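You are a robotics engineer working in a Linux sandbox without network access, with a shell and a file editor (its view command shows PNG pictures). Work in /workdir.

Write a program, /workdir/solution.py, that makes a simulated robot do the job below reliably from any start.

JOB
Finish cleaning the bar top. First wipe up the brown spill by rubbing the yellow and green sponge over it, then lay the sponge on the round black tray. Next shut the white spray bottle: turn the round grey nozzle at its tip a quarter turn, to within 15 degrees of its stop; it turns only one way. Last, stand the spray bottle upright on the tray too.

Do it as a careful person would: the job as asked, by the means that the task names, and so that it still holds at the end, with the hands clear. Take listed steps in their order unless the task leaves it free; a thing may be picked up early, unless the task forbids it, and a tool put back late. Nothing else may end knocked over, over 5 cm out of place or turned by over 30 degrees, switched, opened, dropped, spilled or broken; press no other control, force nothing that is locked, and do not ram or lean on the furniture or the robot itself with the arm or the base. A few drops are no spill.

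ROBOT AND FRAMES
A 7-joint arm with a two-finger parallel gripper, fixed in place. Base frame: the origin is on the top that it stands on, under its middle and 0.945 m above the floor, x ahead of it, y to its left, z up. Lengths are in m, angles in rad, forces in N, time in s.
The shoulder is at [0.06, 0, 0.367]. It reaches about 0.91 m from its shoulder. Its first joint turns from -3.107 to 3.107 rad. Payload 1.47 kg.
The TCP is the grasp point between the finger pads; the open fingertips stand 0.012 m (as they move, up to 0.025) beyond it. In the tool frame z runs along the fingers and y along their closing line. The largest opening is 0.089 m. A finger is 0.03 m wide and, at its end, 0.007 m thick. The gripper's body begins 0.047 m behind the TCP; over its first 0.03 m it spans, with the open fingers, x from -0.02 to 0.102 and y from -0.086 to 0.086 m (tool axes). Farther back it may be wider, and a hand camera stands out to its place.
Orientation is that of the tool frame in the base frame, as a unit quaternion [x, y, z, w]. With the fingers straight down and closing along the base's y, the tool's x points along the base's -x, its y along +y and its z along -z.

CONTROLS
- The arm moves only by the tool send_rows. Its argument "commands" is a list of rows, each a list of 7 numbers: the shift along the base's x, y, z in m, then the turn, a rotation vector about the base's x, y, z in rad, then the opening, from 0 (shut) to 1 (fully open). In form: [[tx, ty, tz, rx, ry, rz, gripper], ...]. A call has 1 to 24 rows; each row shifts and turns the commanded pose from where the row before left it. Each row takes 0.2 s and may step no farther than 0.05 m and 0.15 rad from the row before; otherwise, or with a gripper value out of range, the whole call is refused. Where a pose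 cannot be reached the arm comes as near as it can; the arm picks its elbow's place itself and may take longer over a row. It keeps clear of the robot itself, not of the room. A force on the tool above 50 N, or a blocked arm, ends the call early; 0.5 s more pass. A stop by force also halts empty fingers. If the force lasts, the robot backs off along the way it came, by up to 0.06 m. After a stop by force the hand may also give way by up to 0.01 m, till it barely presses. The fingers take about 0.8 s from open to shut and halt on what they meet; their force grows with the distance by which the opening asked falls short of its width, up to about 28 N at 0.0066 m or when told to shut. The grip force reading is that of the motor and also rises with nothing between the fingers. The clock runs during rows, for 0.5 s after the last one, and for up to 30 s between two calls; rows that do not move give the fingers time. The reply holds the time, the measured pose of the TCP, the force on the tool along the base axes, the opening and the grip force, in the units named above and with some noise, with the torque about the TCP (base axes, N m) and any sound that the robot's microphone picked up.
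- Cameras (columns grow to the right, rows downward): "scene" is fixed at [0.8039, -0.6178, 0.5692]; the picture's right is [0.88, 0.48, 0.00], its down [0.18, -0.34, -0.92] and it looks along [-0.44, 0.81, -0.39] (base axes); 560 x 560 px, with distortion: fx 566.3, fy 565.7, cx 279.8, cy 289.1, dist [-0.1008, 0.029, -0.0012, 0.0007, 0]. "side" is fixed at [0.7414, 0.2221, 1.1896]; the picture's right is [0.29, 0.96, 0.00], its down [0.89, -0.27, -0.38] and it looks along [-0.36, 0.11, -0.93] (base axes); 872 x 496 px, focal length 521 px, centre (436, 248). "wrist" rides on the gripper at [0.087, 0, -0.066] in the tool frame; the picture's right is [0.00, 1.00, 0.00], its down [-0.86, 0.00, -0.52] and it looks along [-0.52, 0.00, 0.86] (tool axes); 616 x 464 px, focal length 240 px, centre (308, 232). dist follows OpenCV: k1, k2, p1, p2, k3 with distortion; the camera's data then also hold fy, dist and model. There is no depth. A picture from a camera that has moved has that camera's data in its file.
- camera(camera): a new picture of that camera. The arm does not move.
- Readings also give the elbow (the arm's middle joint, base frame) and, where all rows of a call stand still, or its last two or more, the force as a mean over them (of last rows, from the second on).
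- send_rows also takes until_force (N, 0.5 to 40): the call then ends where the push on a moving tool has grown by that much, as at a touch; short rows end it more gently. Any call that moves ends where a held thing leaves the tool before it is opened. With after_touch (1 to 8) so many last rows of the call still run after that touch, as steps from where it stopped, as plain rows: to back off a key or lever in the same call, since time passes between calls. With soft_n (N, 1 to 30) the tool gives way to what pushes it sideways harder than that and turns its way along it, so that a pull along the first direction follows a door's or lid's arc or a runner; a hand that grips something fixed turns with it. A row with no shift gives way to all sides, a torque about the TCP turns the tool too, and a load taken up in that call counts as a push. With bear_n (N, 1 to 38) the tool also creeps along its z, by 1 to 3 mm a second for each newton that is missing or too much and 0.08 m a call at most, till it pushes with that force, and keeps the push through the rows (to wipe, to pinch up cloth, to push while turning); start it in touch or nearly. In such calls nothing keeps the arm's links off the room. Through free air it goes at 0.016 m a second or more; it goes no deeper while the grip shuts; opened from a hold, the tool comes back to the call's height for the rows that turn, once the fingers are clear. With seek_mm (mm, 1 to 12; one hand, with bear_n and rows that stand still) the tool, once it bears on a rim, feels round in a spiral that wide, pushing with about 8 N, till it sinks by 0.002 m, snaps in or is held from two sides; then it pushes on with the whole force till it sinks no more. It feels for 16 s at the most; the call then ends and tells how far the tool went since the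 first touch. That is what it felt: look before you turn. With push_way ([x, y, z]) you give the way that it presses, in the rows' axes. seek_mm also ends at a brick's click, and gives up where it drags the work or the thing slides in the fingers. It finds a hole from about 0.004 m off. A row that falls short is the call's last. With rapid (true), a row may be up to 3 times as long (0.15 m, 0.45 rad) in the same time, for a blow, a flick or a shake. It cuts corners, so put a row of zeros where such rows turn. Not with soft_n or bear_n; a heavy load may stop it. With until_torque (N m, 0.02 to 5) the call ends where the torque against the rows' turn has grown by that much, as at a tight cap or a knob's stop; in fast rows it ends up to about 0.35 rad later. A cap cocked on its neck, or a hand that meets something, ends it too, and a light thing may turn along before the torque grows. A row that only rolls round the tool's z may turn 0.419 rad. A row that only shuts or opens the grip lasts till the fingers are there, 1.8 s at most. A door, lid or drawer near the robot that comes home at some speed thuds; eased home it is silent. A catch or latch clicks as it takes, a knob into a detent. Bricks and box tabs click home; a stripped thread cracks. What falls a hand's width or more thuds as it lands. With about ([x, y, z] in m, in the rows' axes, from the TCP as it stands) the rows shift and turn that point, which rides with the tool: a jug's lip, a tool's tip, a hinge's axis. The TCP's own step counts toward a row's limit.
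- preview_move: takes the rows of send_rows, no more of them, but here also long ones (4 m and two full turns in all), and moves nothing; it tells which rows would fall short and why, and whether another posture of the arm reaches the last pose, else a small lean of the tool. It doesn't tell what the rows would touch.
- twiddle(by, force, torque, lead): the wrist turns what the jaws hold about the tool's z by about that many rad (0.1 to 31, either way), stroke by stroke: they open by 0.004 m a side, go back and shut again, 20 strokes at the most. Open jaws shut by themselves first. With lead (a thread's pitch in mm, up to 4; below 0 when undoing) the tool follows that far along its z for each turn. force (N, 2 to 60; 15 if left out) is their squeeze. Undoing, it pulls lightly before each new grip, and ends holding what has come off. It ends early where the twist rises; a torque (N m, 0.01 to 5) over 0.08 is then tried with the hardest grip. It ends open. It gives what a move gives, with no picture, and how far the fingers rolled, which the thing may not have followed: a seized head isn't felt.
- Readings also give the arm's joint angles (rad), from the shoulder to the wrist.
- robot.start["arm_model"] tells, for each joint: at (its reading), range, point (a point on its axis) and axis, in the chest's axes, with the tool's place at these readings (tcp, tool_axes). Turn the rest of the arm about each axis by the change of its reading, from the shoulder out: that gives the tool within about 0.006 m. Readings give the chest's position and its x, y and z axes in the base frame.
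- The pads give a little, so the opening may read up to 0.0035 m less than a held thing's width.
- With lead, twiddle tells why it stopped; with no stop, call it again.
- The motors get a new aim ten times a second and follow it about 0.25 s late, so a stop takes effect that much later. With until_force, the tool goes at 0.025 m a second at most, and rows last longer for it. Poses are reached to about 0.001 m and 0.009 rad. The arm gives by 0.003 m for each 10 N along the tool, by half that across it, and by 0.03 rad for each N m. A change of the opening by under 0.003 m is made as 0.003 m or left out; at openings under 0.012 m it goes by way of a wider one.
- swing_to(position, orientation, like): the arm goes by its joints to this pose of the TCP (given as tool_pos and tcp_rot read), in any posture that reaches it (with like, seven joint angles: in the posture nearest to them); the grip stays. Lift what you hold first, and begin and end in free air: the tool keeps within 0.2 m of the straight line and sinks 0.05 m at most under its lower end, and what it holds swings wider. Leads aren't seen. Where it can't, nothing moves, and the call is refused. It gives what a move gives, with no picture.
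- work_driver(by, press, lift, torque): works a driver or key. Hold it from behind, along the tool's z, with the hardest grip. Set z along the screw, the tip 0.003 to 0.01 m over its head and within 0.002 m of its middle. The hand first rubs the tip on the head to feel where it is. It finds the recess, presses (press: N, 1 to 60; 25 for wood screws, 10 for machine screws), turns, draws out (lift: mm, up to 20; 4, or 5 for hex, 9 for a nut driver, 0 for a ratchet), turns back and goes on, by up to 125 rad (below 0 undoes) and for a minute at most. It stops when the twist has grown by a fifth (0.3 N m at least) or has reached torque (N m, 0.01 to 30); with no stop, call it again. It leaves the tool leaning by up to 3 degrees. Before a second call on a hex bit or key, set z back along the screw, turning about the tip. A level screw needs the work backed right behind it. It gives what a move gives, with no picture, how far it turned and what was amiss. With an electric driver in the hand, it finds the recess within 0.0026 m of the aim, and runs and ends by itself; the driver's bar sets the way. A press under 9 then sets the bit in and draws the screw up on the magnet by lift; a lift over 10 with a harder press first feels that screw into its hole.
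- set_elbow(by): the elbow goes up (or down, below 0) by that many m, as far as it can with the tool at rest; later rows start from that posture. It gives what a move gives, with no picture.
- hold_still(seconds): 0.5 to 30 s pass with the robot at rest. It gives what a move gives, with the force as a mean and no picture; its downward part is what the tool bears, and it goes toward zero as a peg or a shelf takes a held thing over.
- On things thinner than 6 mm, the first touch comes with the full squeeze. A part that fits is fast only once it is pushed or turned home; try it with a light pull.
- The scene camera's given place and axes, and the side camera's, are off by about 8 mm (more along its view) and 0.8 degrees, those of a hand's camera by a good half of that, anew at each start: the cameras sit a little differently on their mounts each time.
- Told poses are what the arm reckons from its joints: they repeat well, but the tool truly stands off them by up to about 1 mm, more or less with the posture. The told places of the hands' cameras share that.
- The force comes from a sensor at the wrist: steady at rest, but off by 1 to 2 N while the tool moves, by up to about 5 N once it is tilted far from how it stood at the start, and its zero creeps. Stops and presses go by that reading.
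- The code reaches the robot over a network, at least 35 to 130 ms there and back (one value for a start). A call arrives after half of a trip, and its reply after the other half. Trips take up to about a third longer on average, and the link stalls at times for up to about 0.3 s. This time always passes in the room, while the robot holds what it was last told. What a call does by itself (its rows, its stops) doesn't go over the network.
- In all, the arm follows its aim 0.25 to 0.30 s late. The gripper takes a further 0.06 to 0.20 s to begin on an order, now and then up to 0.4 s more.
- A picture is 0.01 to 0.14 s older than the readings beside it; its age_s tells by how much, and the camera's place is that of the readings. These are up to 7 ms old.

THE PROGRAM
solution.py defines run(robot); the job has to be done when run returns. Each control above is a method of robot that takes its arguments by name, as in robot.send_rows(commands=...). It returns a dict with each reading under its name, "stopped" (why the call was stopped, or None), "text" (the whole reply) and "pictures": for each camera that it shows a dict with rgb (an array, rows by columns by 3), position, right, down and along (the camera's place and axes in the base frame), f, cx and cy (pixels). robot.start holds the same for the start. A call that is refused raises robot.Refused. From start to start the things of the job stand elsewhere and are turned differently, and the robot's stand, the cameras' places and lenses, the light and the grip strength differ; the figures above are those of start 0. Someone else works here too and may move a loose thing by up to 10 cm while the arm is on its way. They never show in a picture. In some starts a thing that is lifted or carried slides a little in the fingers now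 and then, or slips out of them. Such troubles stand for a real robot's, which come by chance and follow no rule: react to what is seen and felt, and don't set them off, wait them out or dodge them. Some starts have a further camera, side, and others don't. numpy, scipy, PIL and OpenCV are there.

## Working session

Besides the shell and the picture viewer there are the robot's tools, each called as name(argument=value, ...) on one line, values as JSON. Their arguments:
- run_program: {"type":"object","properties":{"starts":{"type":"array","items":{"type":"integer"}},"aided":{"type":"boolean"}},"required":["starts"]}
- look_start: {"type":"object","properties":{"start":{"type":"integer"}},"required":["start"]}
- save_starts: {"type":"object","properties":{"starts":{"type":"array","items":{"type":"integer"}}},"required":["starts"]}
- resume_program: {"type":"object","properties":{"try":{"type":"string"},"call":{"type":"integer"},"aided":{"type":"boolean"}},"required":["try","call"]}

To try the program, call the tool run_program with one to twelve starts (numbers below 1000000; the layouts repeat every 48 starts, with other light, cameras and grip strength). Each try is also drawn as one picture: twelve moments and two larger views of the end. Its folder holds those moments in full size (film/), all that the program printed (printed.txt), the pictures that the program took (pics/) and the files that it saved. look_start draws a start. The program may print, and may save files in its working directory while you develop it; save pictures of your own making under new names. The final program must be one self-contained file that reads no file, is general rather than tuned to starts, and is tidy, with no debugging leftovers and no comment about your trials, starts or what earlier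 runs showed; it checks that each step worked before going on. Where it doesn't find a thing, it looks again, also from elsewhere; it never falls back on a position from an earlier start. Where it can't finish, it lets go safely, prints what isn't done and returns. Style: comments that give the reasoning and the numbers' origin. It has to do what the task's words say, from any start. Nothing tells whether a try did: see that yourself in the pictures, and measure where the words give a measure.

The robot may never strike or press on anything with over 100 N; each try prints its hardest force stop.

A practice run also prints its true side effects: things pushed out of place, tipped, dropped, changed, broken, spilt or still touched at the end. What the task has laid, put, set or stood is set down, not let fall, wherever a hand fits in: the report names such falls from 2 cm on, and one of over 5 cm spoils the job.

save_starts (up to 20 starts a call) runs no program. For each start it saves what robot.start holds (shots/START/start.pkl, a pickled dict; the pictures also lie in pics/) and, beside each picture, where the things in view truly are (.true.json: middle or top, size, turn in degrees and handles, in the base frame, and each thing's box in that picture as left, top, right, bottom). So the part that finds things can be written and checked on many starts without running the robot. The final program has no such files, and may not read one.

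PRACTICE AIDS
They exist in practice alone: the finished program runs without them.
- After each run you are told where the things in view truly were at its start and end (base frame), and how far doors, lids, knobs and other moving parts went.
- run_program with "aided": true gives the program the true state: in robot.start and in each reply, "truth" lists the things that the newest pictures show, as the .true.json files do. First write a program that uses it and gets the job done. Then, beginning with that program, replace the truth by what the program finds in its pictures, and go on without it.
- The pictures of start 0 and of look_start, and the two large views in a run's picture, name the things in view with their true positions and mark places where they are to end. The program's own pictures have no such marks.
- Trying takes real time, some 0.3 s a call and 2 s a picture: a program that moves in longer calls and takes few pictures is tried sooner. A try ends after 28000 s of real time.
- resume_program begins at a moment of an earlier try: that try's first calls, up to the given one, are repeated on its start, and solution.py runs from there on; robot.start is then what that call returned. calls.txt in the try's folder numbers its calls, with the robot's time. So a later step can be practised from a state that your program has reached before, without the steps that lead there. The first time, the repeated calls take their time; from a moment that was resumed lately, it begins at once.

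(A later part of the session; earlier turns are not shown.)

```bash
cd /workdir/dev; cat p30_view.py p31_find.py
```

```text
# ---------------------------------------------------------------- pictures

BODY_EDGE = np.array([0.022, 0, -0.047])     # the gripper's body fills the picture below this
FAR = 3.0
COLUMN_BALLS = [(z * EZ, COLUMN_RADIUS) for z in np.arange(0.12, 0.41, 0.04)]


def ramp(values, zero, one):
    return np.clip((values - zero) / (one - zero), 0, 1)


def box_corners(low, high):
    return np.array(list(product(*zip(low, high))), float)


def tamed(misses, scale):
    """Residuals whose squares grow only logarithmically, so that outliers count little."""
    return np.sign(misses) * scale * np.sqrt(np.log1p((misses / scale) ** 2))


class Mount:
    """How the hand camera really sits: a shift and a turn, in its own axes, from
    its told pose. They are a few millimetres and half a degree, too much for the
    0.014 m long nozzle, so they are measured from the survey's pictures."""

    SPREAD = np.array([0.005] * 3 + [0.008] * 3)

    def __init__(self):
        self.error = np.zeros(6)
        self.bar_colour = np.full(3, 215.0)

    @staticmethod
    def correct(origin, axes, error):
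        return origin + axes @ error[:3], axes @ Rotation.from_rotvec(error[3:]).as_matrix()

    def calibrate(self, views):
        """Make the rays to matching spots of any two pictures meet. Most spots
        are wood grain, whose rays must also meet on the bar top, at z = 0."""
        pairs = []
        self.balance(views)
        for i, j in combinations(range(len(views)), 2):
            (rays_i, looks_i), (rays_j, looks_j) = views[i].spots, views[j].spots
            if min(len(rays_i), len(rays_j)) > 1:
                pairs += [(i, j, *rays_i[m.queryIdx], *rays_j[m.trainIdx])
                          for m, second in cv2.BFMatcher().knnMatch(looks_i, looks_j, k=2)
                          if m.distance < 0.75 * second.distance]
        if len(pairs) < 100:
            return False
        pairs = np.array(pairs)
        i, j = pairs[:, :2].astype(int).T
        told = [np.array([view.told[k] for view in views]) for k in (0, 1)]

        def misses(error):
            """By how many pixels each pair's rays miss each other, and the bar top."""
            origin, axes = self.correct(*told, error)
            a, b, base = apply(axes[i], pairs[:, 2:5]), apply(axes[j], pairs[:, 5:]), origin[j] - origin[i]
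            normal = np.cross(a, b)
            sine = np.linalg.norm(normal, axis=1) + 1e-9
            far_a, far_b = ((np.cross(base, v) * normal).sum(1) / sine ** 2 for v in (b, a))
            far = np.hypot(far_a, far_b) + 0.1
            height = (origin[i, 2] + far_a * a[:, 2] + origin[j, 2] + far_b * b[:, 2]) / 2
            return views[0].f / far * np.array([(base * normal).sum(1) / sine, height * sine])

        def fit(gate, more):
            """One robust fit, to the pairs that miss by less than `gate` pixels."""
            good = abs(misses(self.error)) < gate
            good[1] &= good[0]
            self.error = optimize.least_squares(
                lambda e: np.concatenate([tamed(misses(e)[good], gate / 5),
                                          0.3 * e / self.SPREAD, more(e)]),
                self.error, x_scale=self.SPREAD).x
            return good[0].sum()

        self.error = np.zeros(6)
        for gate in (8, 3, 1.2):
            agreeing = fit(gate, lambda e: [])
        # From afar a shift looks much like a turn; the near fingertips tell them apart.
        fingers = self.finger_misses(views)
        off = fingers(self.error)
        if abs(off).max() < 15 and abs(off[0] - off[2]) < 3:
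            agreeing = fit(1.5, lambda e: 5 * fingers(e))
        return agreeing > 100 and (abs(self.error) < 5 * self.SPREAD).all()

    def balance(self, views):
        """The pale bar top, which is the brightest fifth of what is not burnt
        out, is the yardstick for all colours, whatever the light."""
        pixels = np.concatenate([view.rgb[view.open][::7] for view in views]).astype(float)
        pixels = pixels[pixels.max(1) < 252]
        self.bar_colour = np.median(pixels[pixels.sum(1) > np.percentile(pixels.sum(1), 80)], 0)

    def finger_misses(self, views):
        """A function of the error: by how many pixels the model's fingertips miss
        the top and the inner corner of their outlines. In the brightest of all
        pictures, pixel by pixel, only the black fingers stay dark."""
        fine = 4
        bright = np.max([view.rgb for view in views], 0).mean(-1, dtype=np.float32)
        bright = cv2.resize(cv2.GaussianBlur(bright, (0, 0), 0.7), None, fx=fine, fy=fine)
        half, tip = views[0].gap / 2, fingertip(views[0].gap)
        marks, seen = [], []
        for side in (-1, 1):
            marks += [(0.0133, side * (half + 0.004), tip), (-0.0133, side * (half + 0.001), tip)]
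            pos, rot = views[0].tool
            u, v = np.round(fine * views[0].project(pos + rot @ [0, side * half, tip - 0.008])).astype(int)
            window = bright[v - 55 * fine:v + 40 * fine, u - 45 * fine:u + 45 * fine]
            dark, light = window[55 * fine, 45 * fine], np.median(window[:10 * fine])
            blobs, _ = ndimage.label(window <= dark + 0.3 * (light - dark))
            finger = blobs == blobs[55 * fine, 45 * fine]
            top = (finger.sum(1) > 6 * fine).argmax()
            inner = np.nonzero(finger.sum(0) > 2 * fine)[0][::side][:1].sum()
            seen += [(v + top + 0.5) / fine - 55.5, (u + inner + 0.5) / fine - 45.5]
        seen = (np.array(seen) - views[0].centre[[1, 0, 1, 0]]) / views[0].f
        told = np.mean([(view.tool[0] + np.array(marks) @ view.tool[1].T - view.told[0]) @ view.told[1]
                        for view in views], 0)

        def misses(error):
            origin, axes = self.correct(np.zeros(3), np.eye(3), error)
            own = (told - origin) @ axes
            return views[0].f * (own[range(4), [1, 0, 1, 0]] / own[:, 2] - seen)

        return misses


class View:
    """One picture from the hand camera."""

    def __init__(self, picture, mount, tool, gap, robot_balls):
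        self.rgb, self.mount = picture["rgb"], mount
        self.tool, self.gap, self.robot_balls = tool, gap, robot_balls
        self.f, self.centre = picture["f"], np.array([picture["cx"], picture["cy"]]) - 0.5
        axes = np.column_stack([picture[name] for name in ("right", "down", "along")])
        self.told = np.array(picture["position"], float), Rotation.from_matrix(axes).as_matrix()
        self.shape = self.rgb.shape[:2]

    @property
    def pose(self):
        return self.mount.correct(*self.told, self.mount.error)

    def own_rays(self, pixels):
        flat = (np.asarray(pixels, float) - self.centre) / self.f
        return unit(np.concatenate([flat, np.ones_like(flat[..., :1])], -1))

    def project(self, points):
        origin, axes = self.pose
        own = (points - origin) @ axes
        return self.centre + self.f * own[..., :2] / np.maximum(own[..., 2:], 1e-3)

    def onto(self, pixels, height):
        """Where the pixels' rays meet a level plane."""
        origin, axes = self.pose
        rays = self.own_rays(pixels) @ axes.T
        return origin + rays * (height - origin[2]) / np.minimum(rays[..., 2:], -1e-3)

    def read(self, image, points, outside=0):
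        """The image's values where these points appear."""
        pixels = np.clip(self.project(points), -9, 9999).astype(np.float32)
        table = np.zeros((-(-pixels[..., 0].size // 1000) * 1000, 2), np.float32)
        table[:pixels[..., 0].size] = pixels.reshape(-1, 2)
        values = cv2.remap(np.asarray(image, np.float32), table.reshape(-1, 1000, 2), None,
                           cv2.INTER_LINEAR, borderValue=(outside,) * 3)
        return values.reshape(-1, *image.shape[2:])[:pixels[..., 0].size].reshape(points.shape[:-1] + image.shape[2:])

    @cached_property
    def free_depth(self):
        """How far each pixel sees before it meets the robot; FAR where it does not."""
        rays = self.own_rays(np.stack(np.indices(self.shape)[::-1], -1)).astype(np.float32)
        origin, axes = self.told
        depth = np.full(self.shape, FAR, np.float32)
        depth[int(self.project(self.tool[0] + self.tool[1] @ BODY_EDGE)[1]):] = 0
        for centre, radius in [*zip(*self.robot_balls), *COLUMN_BALLS]:
            own = (centre - origin) @ axes
            distance = np.linalg.norm(own)
            if distance > 0.03:
                behind = rays @ (own / distance).astype(np.float32) > np.sqrt(1 - ((radius + 0.004) / distance) ** 2)
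                depth[behind] = np.minimum(depth[behind], distance - radius)
        for box in (PLATE, ([*POLE - 0.03, 0.1], [*POLE + 0.03, 0.5])):
            outline = box_corners(*box)
            if ((outline - origin) @ axes[:, 2]).min() > 0.02:
                hull = cv2.convexHull(self.project(outline).astype(np.int32))
                behind = cv2.fillConvexPoly(np.zeros(self.shape, np.uint8), hull, 1) > 0
                depth[behind] = np.minimum(depth[behind], box_distance(origin, *box))
        return depth

    @cached_property
    def open(self):
        """The pixels that show no part of the robot."""
        return self.free_depth == FAR

    def shows(self, points):
        """Which points are in the picture, and not behind the robot."""
        return self.read(self.free_depth, points) > np.linalg.norm(points - self.pose[0], axis=-1)

    @cached_property
    def tints(self):
        """Lightness, log(green / red) and log(blue / green), against the bar top."""
        colour = cv2.GaussianBlur((self.rgb / self.mount.bar_colour).astype(np.float32), (0, 0), 0.6) + 0.02
        red, green, blue = np.moveaxis(colour, -1, 0)
        return green, np.log(green / red), np.log(blue / green)

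    # The colours, each from 0 to 1. In the two tints the bar and all that is white,
    # grey or black lie at (0, 0) to (0.1, 0.1), the scourer near (0.5, -0.25), the
    # foam (-0.05, -0.5), the collar (0.8, 0.07), the spill (-0.17, -0.24), and the
    # floor (-0.2, -0.12) at a lightness of 0.3. The limits lie between these.

    @cached_property
    def green(self):
        _, a, b = self.tints
        return ramp(a, 0.12, 0.3) * ramp(b, -0.04, -0.11)

    @cached_property
    def yellow(self):
        _, a, b = self.tints
        return ramp(a - 0.8 * b, 0.1, 0.22) * ramp(b, -0.12, -0.25) * (1 - self.green)

    @cached_property
    def teal(self):
        light, a, b = self.tints
        return ramp(a, 0.17, 0.35) * ramp(b, -0.1, -0.04) * ramp(light, 0.06, 0.1)

    @cached_property
    def brown(self):
        light, a, b = self.tints
        return (ramp(b, -0.07, -0.15) * ramp(a, -0.04, -0.1) * ramp(a, -0.36, -0.28)
                * ramp(light, 0.4, 0.5) * (1 - self.yellow))

    @cached_property
    def black(self):
        light, a, b = self.tints
        return ramp(light, 0.72, 0.58) * ramp(a + b, -0.14, -0.04) * ramp(a, 0.28, 0.2)

    @cached_property
    def floor(self):
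        light, a, b = self.tints
        return (light < 0.6) & (a + b < -0.05) & (a > -0.45) & (b > -0.4)

    @cached_property
    def edge_layers(self):
        light, a, b = self.tints
        return np.dstack([np.log(light), a, b, self.teal])

    @cached_property
    def spots(self):
        """Rays to distinctive spots, and what each looks like."""
        grey = cv2.cvtColor(self.rgb, cv2.COLOR_RGB2GRAY)
        sift = cv2.SIFT_create(1500, contrastThreshold=0.012, enable_precise_upscale=True)
        spots, looks = sift.detectAndCompute(grey, self.open.astype(np.uint8))
        return self.own_rays(np.reshape([spot.pt for spot in spots], (-1, 2))), looks

# ---------------------------------------------------------------- finding things

def level_grid(height, step, middle=(0.45, 0), half=(0.7, 1.0)):
    """Points on a level plane; by default over all that is in reach."""
    x, y = (m + np.arange(-h, h + step / 2, step) for m, h in zip(middle[:2], half))
    return np.stack(np.broadcast_arrays(x[:, None], y, height), -1)


def votes(views, colour, points):
    """For each point: the sum of this colour over the views, and how many see it."""
    seen = [view.shows(points).astype(np.float32) for view in views]
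    return (sum(view.read(getattr(view, colour), points) * s for view, s in zip(views, seen)), sum(seen))


def find_tray(views, near=None):
    """The place where a black disc of the tray's size fits best, with none round it."""
    step = 0.004
    grid = level_grid(TRAY_RIM, step) if near is None else level_grid(TRAY_RIM, step, near.place, (0.36, 0.36))
    black, seen = votes(views, "black", grid)
    radius = level_distance(level_grid(0, step, (0, 0), (0.2, 0.2)), 0)
    inside, round_it = ramp(radius, TRAY_RADIUS + step / 2, TRAY_RADIUS - step / 2), radius < 0.2
    share = np.minimum(seen, 1) * (2 * black / np.maximum(seen, 1e-6) - 1)
    score = cv2.filter2D(share, -1, (2 * inside - 1) * round_it, borderType=cv2.BORDER_CONSTANT)
    if near is not None:
        # Where too little of the rim shows, the tray is taken to have stayed.
        score -= 1500 * level_distance(grid, near.place)
    place = grid.reshape(-1, 3)[score.argmax()] * [1, 1, 0]
    distance = level_distance(grid, place)
    within, ring = distance < TRAY_RADIUS, abs(distance - TRAY_RADIUS - 0.015) < 0.008
    if (np.minimum(seen, 1)[within].mean() > (0.6 if near is None else 0.15)
            and black[within].sum() > 0.6 * seen[within].sum() and black[ring].sum() <= 0.4 * seen[ring].sum()):
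        return Thing(place)
    return None


def find_spill(views):
    """Points all over the spill: the smoothest brown patch with pale bar top round
    it. The cork coaster has its colour and size, but is more speckled than wood."""
    step = 0.003
    grid = level_grid(0, step)
    brown, seen = votes(views, "brown", grid)
    patches, _ = ndimage.label(ndimage.binary_opening(brown > np.maximum(0.4 * seen, 1.3), iterations=2))
    grains = [abs(cv2.GaussianBlur(view.tints[0], (0, 0), 0.7) / cv2.GaussianBlur(view.tints[0], (0, 0), 2) - 1)
              for view in views]
    best, least = None, 1.5
    for k in 1 + np.nonzero(np.bincount(patches.ravel())[1:] * step ** 2 > 0.0025)[0]:
        patch = ndimage.binary_fill_holes(patches == k)
        inner = grid[ndimage.binary_erosion(patch, iterations=4)]
        ring = grid[abs(ndimage.distance_transform_edt(~patch) * step - 0.025) < 0.008]
        speckle = []
        for view, grain in zip(views, grains):
            pale = ring[view.read((view.tints[0] > 0.8) & view.open, ring) > 0.99]
            if len(inner) and view.read(view.brown * view.open, inner).mean() > 0.85 and len(pale) > len(ring) / 2:
                speckle.append(np.median(view.read(grain, inner)) / np.median(view.read(grain, pale) + 0.001))
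        if DEBUG: print('   patch',grid[patch].mean(0),len(speckle),np.median(speckle))
        if len(speckle) > 1 and np.median(speckle) < least:
            best, least = grid[patch], np.median(speckle)
    return best


def spill_remains(views, spill):
    """The points round the former spill that are brown in any view (a lamp's
    glare can hide them in another), and the share of it that the views show."""
    step = 0.002
    grid = level_grid(0, step, spill.mean(0), np.ptp(spill, axis=0) / 2 + 0.03)
    brown, seen = np.zeros(grid.shape[:2], bool), np.zeros(len(spill), bool)
    for view in views:
        clear = view.open & ~ndimage.binary_dilation(view.green + view.yellow > 0.5, iterations=4)
        brown |= view.read(view.brown * clear, grid) > 0.5
        seen |= view.read(clear, spill) > 0.5
    return grid[ndimage.binary_opening(brown, np.ones((2, 2)))], seen.mean()


def sponge_skin(step=0.003):
    """Points on the sponge about its middle, their normals times area, and which are green."""
    points, normals = [], []
    for axis, side in product(range(3), (-1, 1)):
        counts = np.where(np.arange(3) == axis, 1, np.round(SPONGE / step)).astype(int)
        face = ((np.indices(counts).reshape(3, -1).T + 0.5) / counts - 0.5) * SPONGE
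        face[:, axis] = side * SPONGE[axis] / 2
        points.append(face)
        normals.append(0 * face + side * np.eye(3)[axis] * SPONGE.prod() / SPONGE[axis] / len(face))
    points = np.concatenate(points)
    return points, np.concatenate(normals), points[:, 2] > SPONGE[2] / 2 - SCOURER


def find_sponge(views, tray=None, rests=tuple(SPONGE_RESTS)):
    """The pose in which the sponge's model covers the most green and yellow
    pixels and the fewest others."""
    skin, normals, is_green = sponge_skin()
    # Red: what a green point earns; green: what a yellow one earns; blue: seen at all.
    gains = [np.dstack([2 * v.green + 1.2 * v.yellow - 1, 2 * v.yellow + 1.2 * v.green - 1, 1 + 0 * v.green])
             * v.open[..., None] for v in views]

    def thing(x, rest):
        on_tray = tray is not None and level_distance(x[:2], tray.place[:2]) < TRAY_FLAT
        return Thing(np.array([x[0], x[1], TRAY_FLOOR * on_tray]), x[2], rest)

    def cover(x, rest, used):
        """Pixels matched less pixels missed, pixels seen, and pixels in all."""
        own = SPONGE_RESTS[rest].T
        points = thing(x, rest).to_base(skin @ own + sponge_size(rest)[2] / 2 * EZ)
        facing, sums = normals @ own @ turn(EZ, x[2]).T, np.zeros(3)
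        for k in used:
            rays = views[k].pose[0] - points
            area = np.maximum((rays * facing).sum(1), 0) * views[k].f ** 2 / (rays ** 2).sum(1) ** 1.5
            gain = views[k].read(gains[k], points)
            sums += area @ np.where(is_green, gain[:, 0], gain[:, 1]), area @ gain[:, 2], area.sum()
        return sums

    guesses = []
    for view in views:
        blobs, count = ndimage.label(ndimage.binary_opening((view.green + view.yellow > 0.5) & view.open))
        for k in 1 + np.nonzero(np.bincount(blobs.ravel())[1:] > 100)[0]:
            place = view.onto(np.argwhere(blobs == k).mean(0)[::-1], 0.025)
            size = (blobs == k).sum() * (np.linalg.norm(place - view.pose[0]) / view.f) ** 2
            if (0.0012 < size < 0.04 and level_distance(place, 0) < 1.2
                    and all(level_distance(place, other) > 0.025 for other in guesses)):
                guesses.append(place)
    trials = []
    for place, rest in product(guesses, rests):
        used = [k for k, view in enumerate(views) if view.read(1 + 0 * view.green, place[None])[0]]
        turns = np.arange(0, 2 * np.pi if rest in ("side", "end") else np.pi, np.pi / 8)
        score, yaw = max((cover(np.array([*place[:2], yaw]), rest, used)[0], yaw) for yaw in turns)
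        trials.append((score, np.array([*place[:2], yaw]), rest, used))
    best, most = None, 0
    for _, x, rest, used in sorted(trials, key=lambda trial: -trial[0])[:5]:
        x = optimize.minimize(lambda x: -cover(x, rest, used)[0], x, method="Nelder-Mead", options=dict(
            initial_simplex=x + np.vstack([np.zeros(3), np.diag([0.012, 0.012, 0.3])]), xatol=5e-4, fatol=1)).x
        score, seen, whole = cover(x, rest, used)
        if DEBUG: print('   sponge',x,rest,score,score/seen,seen/whole)
        if score > max(most, 0.55 * seen) and seen > 0.3 * whole:
            best, most = thing(x, rest), score
    return best

SPECKLED=1;DEBUG=0
```

```bash
cd /workdir/dev; cat p32_bottle.py p33_map.py spy.py pv.py truthworld.py aided.sh; cat c22.py; ls; ls /workdir /workdir/runs
```

```text
# ---------------------------------------------------------------- seeing the bottle

def rod(axis, middle, radius, ends):
    """Corners of a cylinder along x or z."""
    ring = radius * heading(np.arange(20) * np.pi / 10)
    ring = ring if axis is EZ else ring[:, [2, 0, 1]]
    return np.concatenate([middle + ring + end * axis for end in ends])


def slab(outline, half_width, bevel):
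    """Corners of a flat part with this side outline (x, z) and bevelled edges, given in mm."""
    outline = np.array(outline)
    inner = outline - bevel * np.sign(outline - outline.mean(0))
    return np.array([(x, side * y, z) for side in (-1, 1)
                     for ring, y in ((outline, half_width - bevel), (inner, half_width)) for x, z in ring]) / 1000


WHITE, GREY, TEAL = 1, 2, 3
# The bottle's upper half as convex parts, traced from rectified close views.
BOTTLE_PARTS = [(colour, corners, ConvexHull(corners).equations) for colour, corners in (
    (GREY, rod(EX, NOZZLE_Z * EZ, NOZZLE_RADIUS, (NOZZLE_TIP, NOZZLE_ROOT))),
    (WHITE, slab([(-43, 247.3), (-43, 268.8), (18.5, 267), (30.5, 260), (37, 236), (-10, 237)], 12, 2)),
    (WHITE, slab([(14, 238), (35, 244), (38.5, 230), (33, 227)], 12, 1)),
    (TEAL, rod(EZ, 0, 0.0102, (0.226, 0.24))),
    (TEAL, rod(EZ, 0, 0.0158, (0.209, 0.226))),
    (TEAL, slab([(-39.7, 246), (-31.5, 244), (-38.5, 222), (-45.5, 222)], 6.5, 1)),
    (TEAL, slab([(-45.5, 222), (-38.5, 222), (-38.5, 201.5), (-42.8, 201.5)], 6.5, 1)),
    (WHITE, rod(EZ, 0, 0.0135, (0.18, 0.209))))]


def bottle_colours(view, bottle, pixels):
    """The colour of the model that each pixel's ray meets first, or 0."""
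    origin, axes = view.pose
    start, rays = bottle.to_own(origin), view.own_rays(pixels) @ axes.T @ turn(EZ, bottle.yaw)
    colours, nearest = np.zeros(len(rays), int), np.full(len(rays), np.inf)
    for colour, _, planes in BOTTLE_PARTS:
        rate = rays @ planes[:, :3].T + 1e-12
        far = -(planes[:, :3] @ start + planes[:, 3]) / rate
        enters, leaves = np.where(rate < 0, far, 0).max(1), np.where(rate > 0, far, np.inf).min(1)
        hit = (enters < leaves) & (enters < nearest)
        colours[hit], nearest[hit] = colour, enters[hit]
    return colours


def bottle_edges(view, bottle):
    """Points on the model's outlines that this view should show (bottle's frame),
    their outward normals in the picture, and the colours inside and outside."""
    points, normals, own = [], [], []
    for colour, corners, _ in BOTTLE_PARTS:
        pixels = view.project(bottle.to_base(corners))
        hull = cv2.convexHull(pixels.astype(np.float32), returnPoints=False)[:, 0]
        hull = np.append(hull, hull[0])
        sides = np.diff(pixels[hull], axis=0)
        length = np.concatenate([[0], np.linalg.norm(sides, axis=1).cumsum()])
        at = np.arange(0.5, length[-1], max(2.5, length[-1] / 100))
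        points.append(np.column_stack([np.interp(at, length, c) for c in corners[hull].T]))
        normals.append(unit(sides[np.searchsorted(length, at) - 1, ::-1] * [1, -1]))
        own += [colour] * len(at)
    points, normals = np.concatenate(points), np.concatenate(normals)
    pixels = view.project(bottle.to_base(points))
    inside, outside = (bottle_colours(view, bottle, pixels + side * normals) for side in (-0.5, 0.5))
    shown = (inside == own) & (outside != own) & (points[:, 2] > NECK_Z) & view.shows(bottle.to_base(points))
    return points[shown], normals[shown], inside[shown], outside[shown]


def edge_strengths(view, pixels, normals, inside, outside, offsets):
    """How much like the model's edge the picture looks, from 0 to 1, at these
    offsets along each normal: a change of teal the right way round where the
    model has one, else any step in lightness or tint."""
    line = pixels[:, None] + offsets[:, None] * normals[:, None]
    within, beyond = (cv2.remap(view.edge_layers, (line + side * normals[:, None]).astype(np.float32), None,
                                cv2.INTER_LINEAR, borderMode=cv2.BORDER_REPLICATE) for side in (-1, 1))
    step = within - beyond
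    teal = ((inside == TEAL) * 1.0 - (outside == TEAL))[:, None]
    plain = np.linalg.norm(step[..., :3], axis=-1)
    return np.where(teal != 0, np.clip(teal * step[..., 3], 0, 1) ** 0.5 * plain / (plain + 0.15),
                    plain / (plain + 0.1))


def align_bottle(views, bottle, reach, count, ways=(EX, EY)):
    """The pose within `reach` metres along two ways (and as far round, at the nozzle)
    whose outlines lie best on the pictures' edges, and the sum of their strengths."""
    def moved(by):
        return Thing(bottle.place + by[:2] @ ways, bottle.yaw + by[2] / 0.045)

    moves = np.array(list(product(np.linspace(-reach, reach, count), repeat=3)))
    total = np.zeros(len(moves))
    for view in views:
        points, normals, inside, outside = bottle_edges(view, bottle)
        if len(points):
            pixels = view.project(bottle.to_base(points))
            rates = [((view.project(moved(by).to_base(points)) - pixels) * normals).sum(1) / 1e-4
                     for by in 1e-4 * np.eye(3)]
            shifts = np.round(4 * moves @ rates).astype(int)
            most = abs(shifts).max()
            table = edge_strengths(view, pixels, normals, inside, outside, np.arange(-most, most + 1) / 4)
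            # A coarse search must not step over an edge.
            table = ndimage.maximum_filter1d(table, 1 + 2 * int(0.5 * most / count), axis=1)
            total += table[np.arange(len(points)), shifts + most].sum(1)
    best = (total * (1 - 0.02 * np.linalg.norm(moves / reach, axis=1))).argmax()
    return moved(moves[best]), total[best]


def as_seen(view, bottle):
    """The pose shifted across the line of sight, by up to 0.004 m, to suit this one
    view. That takes out what is left of the errors of the camera and the arm."""
    ways = tool_frame(bottle.place + NOZZLE_Z * EZ - view.pose[0], view.pose[1][:, 0]).T[:2]
    for reach in (0.003, 0.001):
        bottle, _ = align_bottle([view], bottle, reach, 9, ways)
    return bottle


def bottle_match(views, bottle):
    """How well the pictures bear a pose out: the mean strength of its edges,
    marked down where too little of its teal is teal. A true pose scores 0.6 to
    0.8, chance edges about 0.3."""
    strengths, teal = [], []
    for view in views:
        points, normals, inside, outside = bottle_edges(view, bottle)
        if len(points):
            pixels = view.project(bottle.to_base(points))
            strengths += list(edge_strengths(view, pixels, normals, inside, outside, np.linspace(-1, 1, 5)).max(1))
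            deeper = (pixels - 1.5 * normals)[inside == TEAL]
            teal += list(ndimage.map_coordinates(view.teal, deeper.T[::-1], order=1))
    if len(strengths) < 60:
        return 0.0
    return np.mean(strengths) * (min(1, np.mean(teal) / 0.6) if len(teal) > 8 else 1)


def fit_bottle(views, guess):
    """The bottle's exact pose, if it stands within about 0.015 m of the guess."""
    for reach, count in ((0.012, 13), (0.004, 9), (0.0012, 9)):
        guess, _ = align_bottle(views, guess, reach, count)
    if DEBUG: print('   fit',guess,bottle_match(views, guess))
    return guess if bottle_match(views, guess) > 0.5 else None


def find_bottle(views, guess=None):
    """Look for teal at the collar's height, where the views agree on it, and try
    the model there in all headings. The label, a can and a dish are teal too."""
    grid = level_grid(COLLAR_Z + (guess.place[2] if guess else 0), 0.004)
    teal = ndimage.gaussian_filter(votes(views, "teal", grid)[0], 2)
    peaks = np.argwhere((teal == ndimage.maximum_filter(teal, 7)) & (teal > 0.25 * teal.max()) & (teal > 0.1))
    trials = []
    for i, j in sorted(peaks, key=lambda p: -teal[tuple(p)])[:8]:
        round_it = grid[max(i - 4, 0):i + 5, max(j - 4, 0):j + 5]
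        used = sorted(views, key=lambda v: -(v.read(v.teal, round_it) * v.shows(round_it)).sum())[:4]
        for yaw in np.arange(20) * np.pi / 10:
            trials.append(align_bottle(used, Thing(grid[i, j] - COLLAR_Z * EZ, yaw), 0.012, 7) + (used,))
    starts = [(start, used) for start, _, used in sorted(trials, key=lambda t: -t[1])[:8]]
    fits = [(fit_bottle(used, start), used) for start, used in starts + [(guess, views)] if start]
    return max((fit for fit in fits if fit[0]), key=lambda fit: bottle_match(fit[1], fit[0]), default=[None])[0]


def nozzle_scores(views, bottle):
    """How well the views bear out each angle, in degrees from 0 (shut) to 90
    (open). The grey nozzle has two white labels, 28 degrees wide and a quarter
    turn apart: OFF is on top when it is shut, SPRAY when it is open. Each edge
    of theirs that is in sight counts for an angle if it is there, else against."""
    round_it = np.arange(-150, 151)               # from the top towards +y
    normals = heading(np.radians(round_it))[:, [2, 1, 0]]
    along = np.linspace(NOZZLE_TIP + 0.002, NOZZLE_ROOT - 0.003, 12)[:, None, None] * EX
    angles, scores = np.arange(91), np.zeros(91)
    for view in views:
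        points = as_seen(view, bottle).to_base(along + NOZZLE_Z * EZ + (NOZZLE_RADIUS + 0.0005) * normals)
        facing = (unit(view.pose[0] - points[6]) * (normals @ turn(EZ, bottle.yaw).T)).sum(1)
        weight = ndimage.minimum_filter1d(ramp(facing, 0.25, 0.6) * view.shows(points[6]), 17)
        light = np.percentile(view.read(view.edge_layers[..., 0], points), 70, axis=0)
        light = ndimage.uniform_filter1d(light, 9)
        rise = np.roll(light, -7) - np.roll(light, 7)
        for middle, side in product((0, 90), (-1, 1)):
            edge = middle - angles + 14 * side - round_it[0]
            scores += weight[edge] * (np.tanh(-side * rise[edge] / 0.2) - 0.35)
    return scores


# ---------------------------------------------------------------- mapping the rest

def bare_margins(view, tray):
    """For each pixel, how many pixels away the nearest one is that does not show
    bare bar top, spill, tray, floor or robot. Clear glass and polished steel take on
    these colours, but give themselves away by their edges."""
    light, a, b = view.tints
    even = cv2.morphologyEx(light, cv2.MORPH_GRADIENT, np.ones((3, 3))) < 0.12 * (light + 0.3)
    below = view.onto(np.stack(np.indices(view.shape)[::-1], -1), TRAY_RIM)
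    pale = (light > 0.55) & (abs(a) < 0.17) & (abs(b) < 0.2) | (view.brown > 0.3)
    black_behind = (level_distance(below, tray.place) < TRAY_RADIUS) | ~view.open
    dark = black_behind & (view.black > 0.5) | view.floor
    return ndimage.distance_transform_edt((pale | dark) & even)


def near(mask, distance):
    """The cells of the map within this distance of a marked one."""
    return ndimage.distance_transform_edt(~mask) * Room.GRID_STEP <= distance


def map_clutter(views, room, spill):
    """A grid of distances to the other things on the bar. A cell is empty if a
    view looks through it at a bare surface. Of the rest, those count that rise
    from a footprint, and those above one that account for what nothing else in
    the pictures does, like the rim of a clear glass."""
    step = Room.GRID_STEP
    cells = Room.GRID_LOW + step * np.stack(np.indices((*Room.GRID_SHAPE[:2], int(TALLEST / step))), -1)
    ground = cells[:, :, 0] + 0.006 * EZ
    margins = [bare_margins(view, room.tray) for view in views]
    floor, seen = votes(views, "floor", ground)
    bare = sum((view.read(margin, ground) > 1.5) & view.shows(ground) for view, margin in zip(views, margins))
    known = ((room.bottle_distance(ground + 0.05 * EZ) < 0.015) | (box_distance(ground, *PLATE) < 0.015)
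             | (room.sponge_distance(ground) < 0.025) | (level_distance(ground, room.tray.place) < TRAY_RADIUS + 0.018))
    known[tuple(np.round((spill - Room.GRID_LOW)[:, :2] / step).astype(int).T)] = True
    footprint = ndimage.gaussian_filter(np.where(known, 0, 1 - bare / np.maximum(seen, 1)), 1) > 0.5

    def emptied(view, margin, points):
        half_cell = 0.7 * step * view.f / np.linalg.norm(points - view.pose[0], axis=-1)
        return (view.read(margin, points) > half_cell) & view.shows(points)

    maybe = near(footprint, 0.03) & ~known
    against = np.full(cells.shape[:3], len(views))
    against[maybe] = sum(emptied(view, margin, cells[maybe]) for view, margin in zip(views, margins))
    solid, layer = np.zeros(against.shape, bool), footprint
    for k in range(1, solid.shape[2]):
        # Things widen upwards by one in three at most.
        layer = solid[..., k] = (layer if k % 3 else near(layer, step)) & (against[..., k] == 0)
    solid &= room.bottle_distance(cells) > 0.02

    # The bar's own edge looks like a footprint, but has no glass above it.
    inland = ~near(ndimage.binary_opening(floor > 0.7 * seen + 0.1, iterations=3), 0.07)
    loose = (against <= 1) & ~solid & inland[..., None] & (room.bottle_distance(cells) > 0.03)
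    looks, support = 0, -2 * against[loose]
    for view, margin in zip(views, margins):
        drawn = np.zeros(view.shape, bool)
        pixels = np.round(view.project(cells[solid | known[..., None] & (cells[..., 2] < 0.035)])).astype(int)
        drawn[tuple(pixels[((pixels >= 0) & (pixels < view.shape[::-1])).all(1)].T[::-1])] = True
        unexplained = view.open & (ndimage.distance_transform_edt(~drawn) > 4)
        support += (view.read(unexplained, cells[loose]) > 0.5) & ~emptied(view, margin, cells[loose])
        looks += view.shows(cells[loose])
    loose[loose] = support >= np.clip(looks - 1, 2, 3)
    groups, _ = ndimage.label(loose, np.ones((3, 3, 3)))
    H0=(solid * cells[..., 2]).max(-1)
    solid |= loose & (np.bincount(groups.ravel())[groups] >= 8)

    height = (solid * cells[..., 2]).max(-1, keepdims=True)
    global DBG;DBG=height[...,0],H0,footprint
    # Pale tops come out up to 0.02 m too low. What is lower than the sponge is left out.
    filled = (step * np.arange(Room.GRID_SHAPE[2]) <= height + 0.021) & (height > 0.035)
    return step * ndimage.distance_transform_edt(~filled)

import pickle,time,sys
np.set_printoptions(precision=3,suppress=True,linewidth=200)
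if 'TRUTH' not in globals():TRUTH={}
LOG=[];JOB=[]
_ji=Job.__init__
def _j(s,r):JOB[:]=[s];_ji(s,r)
Job.__init__=_j
def _truth(r):
    for t in r.get('truth',[]) or []:
        o=TRUTH.get(t['name'])
        if o and t['name'] in ('sponge','spray bottle','round tray','coaster','spirit measure','plain tall glass','sugar dish','lemon-lime soda can','sugar-rimmed glass') and np.linalg.norm(np.array(o['centre'])-t['centre'])>.006:print('      TRUTH moved' if JOB and (JOB[0].holds and JOB[0].holds in t['name']) else '      TRUTH LOOSE',t['name'],o['centre'],'->',t['centre'],t.get('tilt',''))
        TRUTH[t['name']]=t
class Spy:
    def __init__(s,r):s.r=r;s.start=r.start;s.Refused=r.Refused;_truth(r.start);s.last=r.start;s.n=0
    def __getattr__(s,name):
        def f(**k):
            r=getattr(s.r,name)(**k);s.n+=1;_truth(r)
            fr=sys._getframe(1);names=[]
            while fr is not None and len(names)<3:
                if type(fr.f_locals.get('self')).__name__=='Job':names.append(fr.f_code.co_name)
                fr=fr.f_back
            who='<'.join(names)
            if name=='camera':
                LOG.append(dict(n=s.n,who=who,pic={a:b for a,b in r['pictures'][k['camera']].items() if a!='rgb'},png=cv2.imencode('.png',r['pictures'][k['camera']]['rgb'])[1],q=s.last['joint angles'],tool=(np.array(s.last['tool_pos']),Rotation.from_quat(s.last['tcp_rot']).as_matrix()),gap=s.last['finger_gap'],truth=dict(TRUTH),seen=[t['name'] for t in r.get('truth',[]) or []]));print(s.n,who,'PIC',len(LOG)-1)
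            else:
                s.last=r
                extra=[l[:120] for l in r['text'].split('\n') if not l.startswith(('t:','tool_pos','tcp_rot','ft_f','wrist_t','finger_g','gripper_f','joint a','elbow','chest','joints allow','mean force','stopped in'))]
                if name!='hold_still' or extra or 'stand_b' in who:print(s.n,who,name,'t',r['t'],r['tool_pos'],'F',r['ft_force'],'M',r.get('wrist_torque'),'gap',r['finger_gap'],r['gripper_force'],'dq %.2f'%abs(np.array(r['joint angles'])-k['like']).max() if 'like' in k else '',(r['stopped'] or '')[:70],extra or '')
            return r
        return f
_run=run
_plan=Room.plan
def _p(self,paths,stages,now,costs=0.0,start=None):
    t=time.time();r=_plan(self,paths,stages,now,costs,start);print('    plan',sys._getframe(2).f_code.co_name,len(paths),r and (int(r.index),round(float(r.clearance),3),r.posture),'%.1fs'%(time.time()-t));return r
Room.plan=_p
def run(robot):
    try:_run(Spy(robot))
    finally:
        pickle.dump(dict(log=LOG,start={k:v for k,v in robot.start.items() if k!='pictures'}),open('log.pkl','wb'))
        print('\n'*3+'.'*2500)
import sys,pickle,glob,time,os
exec(''.join(open('/workdir/dev/'+f).read() for f in 'p00_head.py p10_arm.py p20_room.py truthworld.py p30_view.py'.split()+[f for f in ['p31_find.py','p32_bottle.py','p33_map.py'] if os.path.exists('/workdir/dev/'+f)]))
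np.set_printoptions(precision=4,suppress=True,linewidth=200)
RUNS=[f[:-8] for f in sorted(glob.glob('/workdir/runs/*/log.pkl')) if f.split('/')[3][:3]>='008']
def loadrun(d,cal=True):
    if not os.path.isdir(str(d)):d=[r for r in RUNS if r.endswith('start%s'%d) or str(d)==r.split('/')[-1]][-1]
    D=pickle.load(open(d+'/log.pkl','rb'));A=Arm(D['start']);M=Mount();V=[]
    for e in D['log']:
        pic=dict(e['pic'],rgb=cv2.imdecode(e['png'],1));v=View(pic,M,e.get('tool') or A.pose(e['q']),e['gap'],A.balls(np.array(e['q']),hand_balls(e['gap'])));v.e=e;v.who=e['who'];v.T=e['truth'];V.append(v)
    if cal:
        if os.path.exists(d+'/mount.npy'):M.error=np.load(d+'/mount.npy');M.balance(V[:10])
        else:M.calibrate(V[:10]);np.save(d+'/mount.npy',M.error)
    return A,M,V
def sheet(ims,cols,w,name='/workdir/dev/v.png'):
    ims=[cv2.resize(np.ascontiguousarray(i if i.ndim==3 else np.dstack([i]*3)).astype(np.uint8),(w,int(w*i.shape[0]/i.shape[1])),interpolation=cv2.INTER_AREA if w<i.shape[1] else cv2.INTER_NEAREST) for i in ims]
    h=max(i.shape[0] for i in ims);S=np.zeros((h*-(-len(ims)//cols),w*cols,3),np.uint8)
    for k,i in enumerate(ims):S[k//cols*h:k//cols*h+i.shape[0],k%cols*w:k%cols*w+w]=i
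    cv2.imwrite(name,S[...,::-1])
def truebottle(v):
    W=TW(v.T);return Thing(W.b+(v.T['spray bottle']['centre'][2]-.135)*EZ*(v.T['spray bottle']['centre'][2]>.1375),W.by)
def drawb(v,b,r=70,k=3):
    u=np.round(v.project(b.to_base([-.012,0,.235]))).astype(int);I=np.pad(v.rgb,((r,r),(r,r),(0,0)))[max(u[1],0):max(u[1],0)+2*r,max(u[0],0):max(u[0],0)+2*r]
    if I.size==0:return np.zeros((2*r*k,2*r*k,3),np.uint8)
    I=cv2.resize(I,None,fx=k,fy=k,interpolation=cv2.INTER_CUBIC);P,n,i,o=bottle_edges(v,b)
    for p,c in zip(v.project(b.to_base(P)),i):cv2.circle(I,tuple(np.round((p-np.maximum(u,0)+r+.5)*k-.5).astype(int)),1,[0,(255,0,0),(255,0,255),(255,255,0)][c],-1)
    return I
CLUTTER=[(.285,.07,.04,.226),(-.305,.085,.03,.23),(-.225,-.005,.029,.1),(-.335,-.085,.022,.088),(-.419,.046,.033,.06),(-.419,.19,.039,.34),(-.318,.24,.04,.34),(.4,-.085,.062,.027),(.555,-.085,.062,.027),(.5,.185,.105,.14),(.66,.2,.04,.25),(.04,.27,.04,.25),(-.66,.05,.04,.25),(-.57,.17,.08,.05)]
def box_d(P,lo,hi):
    d=np.maximum(np.array(lo)-P,P-np.array(hi));return np.linalg.norm(np.maximum(d,0),axis=-1)+np.minimum(d.max(-1),0)
BOX=[((-.052,-.029,0),(.052,.029,.115)),((-.036,-.024,0),(.036,.024,.15)),((-.02,-.018,0),(.02,.018,.228)),((-.061,-.012,.238),(.042,.012,.271)),((-.05,-.006,.198),(.042,.006,.24))]
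class TW:
    def __init__(s,T):
        tr=T['round tray'];s.R=turn(EZ,np.radians(tr['yaw']));s.o=np.array(tr['centre'])*[1,1,0]
        b=T['spray bottle'];s.by=np.radians(b['yaw']);s.b=np.array(b['centre'])*[1,1,0]+.002*heading(s.by)
        sp=T['sponge'];c=np.array(sp['corners']);e1=c[1]-c[0];e2=c[2]-c[1];e=e1 if np.linalg.norm(e1[:2])>np.linalg.norm(e2[:2]) else e2
        s.sy=np.arctan2(e[1],e[0]);s.s=np.array(sp['centre'])*[1,1,0];s.spill=s.o+s.R@[-.02,-.315,0]
    def clutter(s,P):
        B=(P-s.o)@s.R;d=box_d(P,(-.135,-.135,0),(.15,.22,.102))
        d=np.minimum(d,np.hypot(P[...,0]+.1,P[...,1]-.17)-.035)
        for x,y,r,h in CLUTTER:
            a=np.hypot(B[...,0]-x,B[...,1]-y)-r;b=B[...,2]-h
            d=np.minimum(d,np.hypot(np.maximum(a,0),np.maximum(b,0))+np.minimum(np.maximum(a,b),0))
        return d
    def bottle(s,P):
        B=(P-s.b)@turn(EZ,s.by);return np.min([box_d(B,*b) for b in BOX],0)
cd /workdir/dev; cat p00_head.py p10_arm.py p20_room.py truthworld.py stub.py p40_hand.py p50_job.py spy.py > ../solution.py
import pv
from pv import *
for d in RUNS[int(sys.argv[1])::2]:
    A,M,V=loadrun(d);W=TW(V[9].T);tr=find_tray(V[:10]);sp=find_spill(V[:10]);o=[d[-7:]]
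    for v in V:
        W=TW(v.T)
        if 'see_sponge' in v.who:
            t=time.time();s=find_sponge([v],tr);o.append('S(%s)'%(s and '%s %.0f %.0f %d'%(s.rest,*(s.place-W.s)[:2]*1e3,np.degrees(wrap(s.yaw-W.sy,np.pi)))))
        if 'see_tray' in v.who:
            s=find_tray([v],tr);o.append('T(%s)'%(s and '%.0f %.0f'%tuple((s.place-W.o)[:2]*1e3)))
            for dd in ([.06,0,0],[0,-.08,0]):
                s=find_tray([v],Thing(tr.place+dd));o.append('t(%s)'%(s and '%.0f %.0f'%tuple((s.place-W.o)[:2]*1e3)))
    P,sh=spill_remains([v for v in V if 'spill_left' in v.who],sp);P2,sh2=spill_remains(V[7:10],sp)
    print(*o,'left',len(P),round(sh,2),len(P2),flush=True)
E.npy
R0.npy
R1.npy
aided.sh
b.png
c.png
c1.py
c10.py
c11.py
c12.py
c13.py
c14.py
c15.py
c16.py
c17.py
c18.py
c19.py
c2.py
c20.py
c21.py
c22.py
c3.py
c4.py
c5.py
c6.py
c7.py
c8.py
c9.py
carve.npz
carve.py
common.py
e1.py
e2.py
e3.py
explib.py
expplan.py
fake.py
kin0.py
log.pkl
o.png
o0.txt
o1.txt
off.pkl
ortho.py
p00_head.py
p10_arm.py
p20_room.py
p30_view.py
p31_find.py
p32_bottle.py
p33_map.py
p40_hand.py
p50_job.py
pv.py
rect.py
scene0.png
scene1.png
scene2.png
scene3.png
sheet.py
showc.py
side0.png
side1.png
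spy.py
stub.py
t1.py
t2.py
t3.py
t4.py
t5.py
t6.py
t7.py
truthworld.py
v.png
/workdir:
dev
pics
runs
shots
solution.py
start0

/workdir/runs:
004_start0
005_start42
006_start42
007_start1
007_start5
008_start0
008_start1
008_start2
008_start3
009_start52
009_start53
009_start54
009_start55
009_start56
009_start57
009_start61
009_start64
009_start67
009_start70
009_start83
009_start86
```

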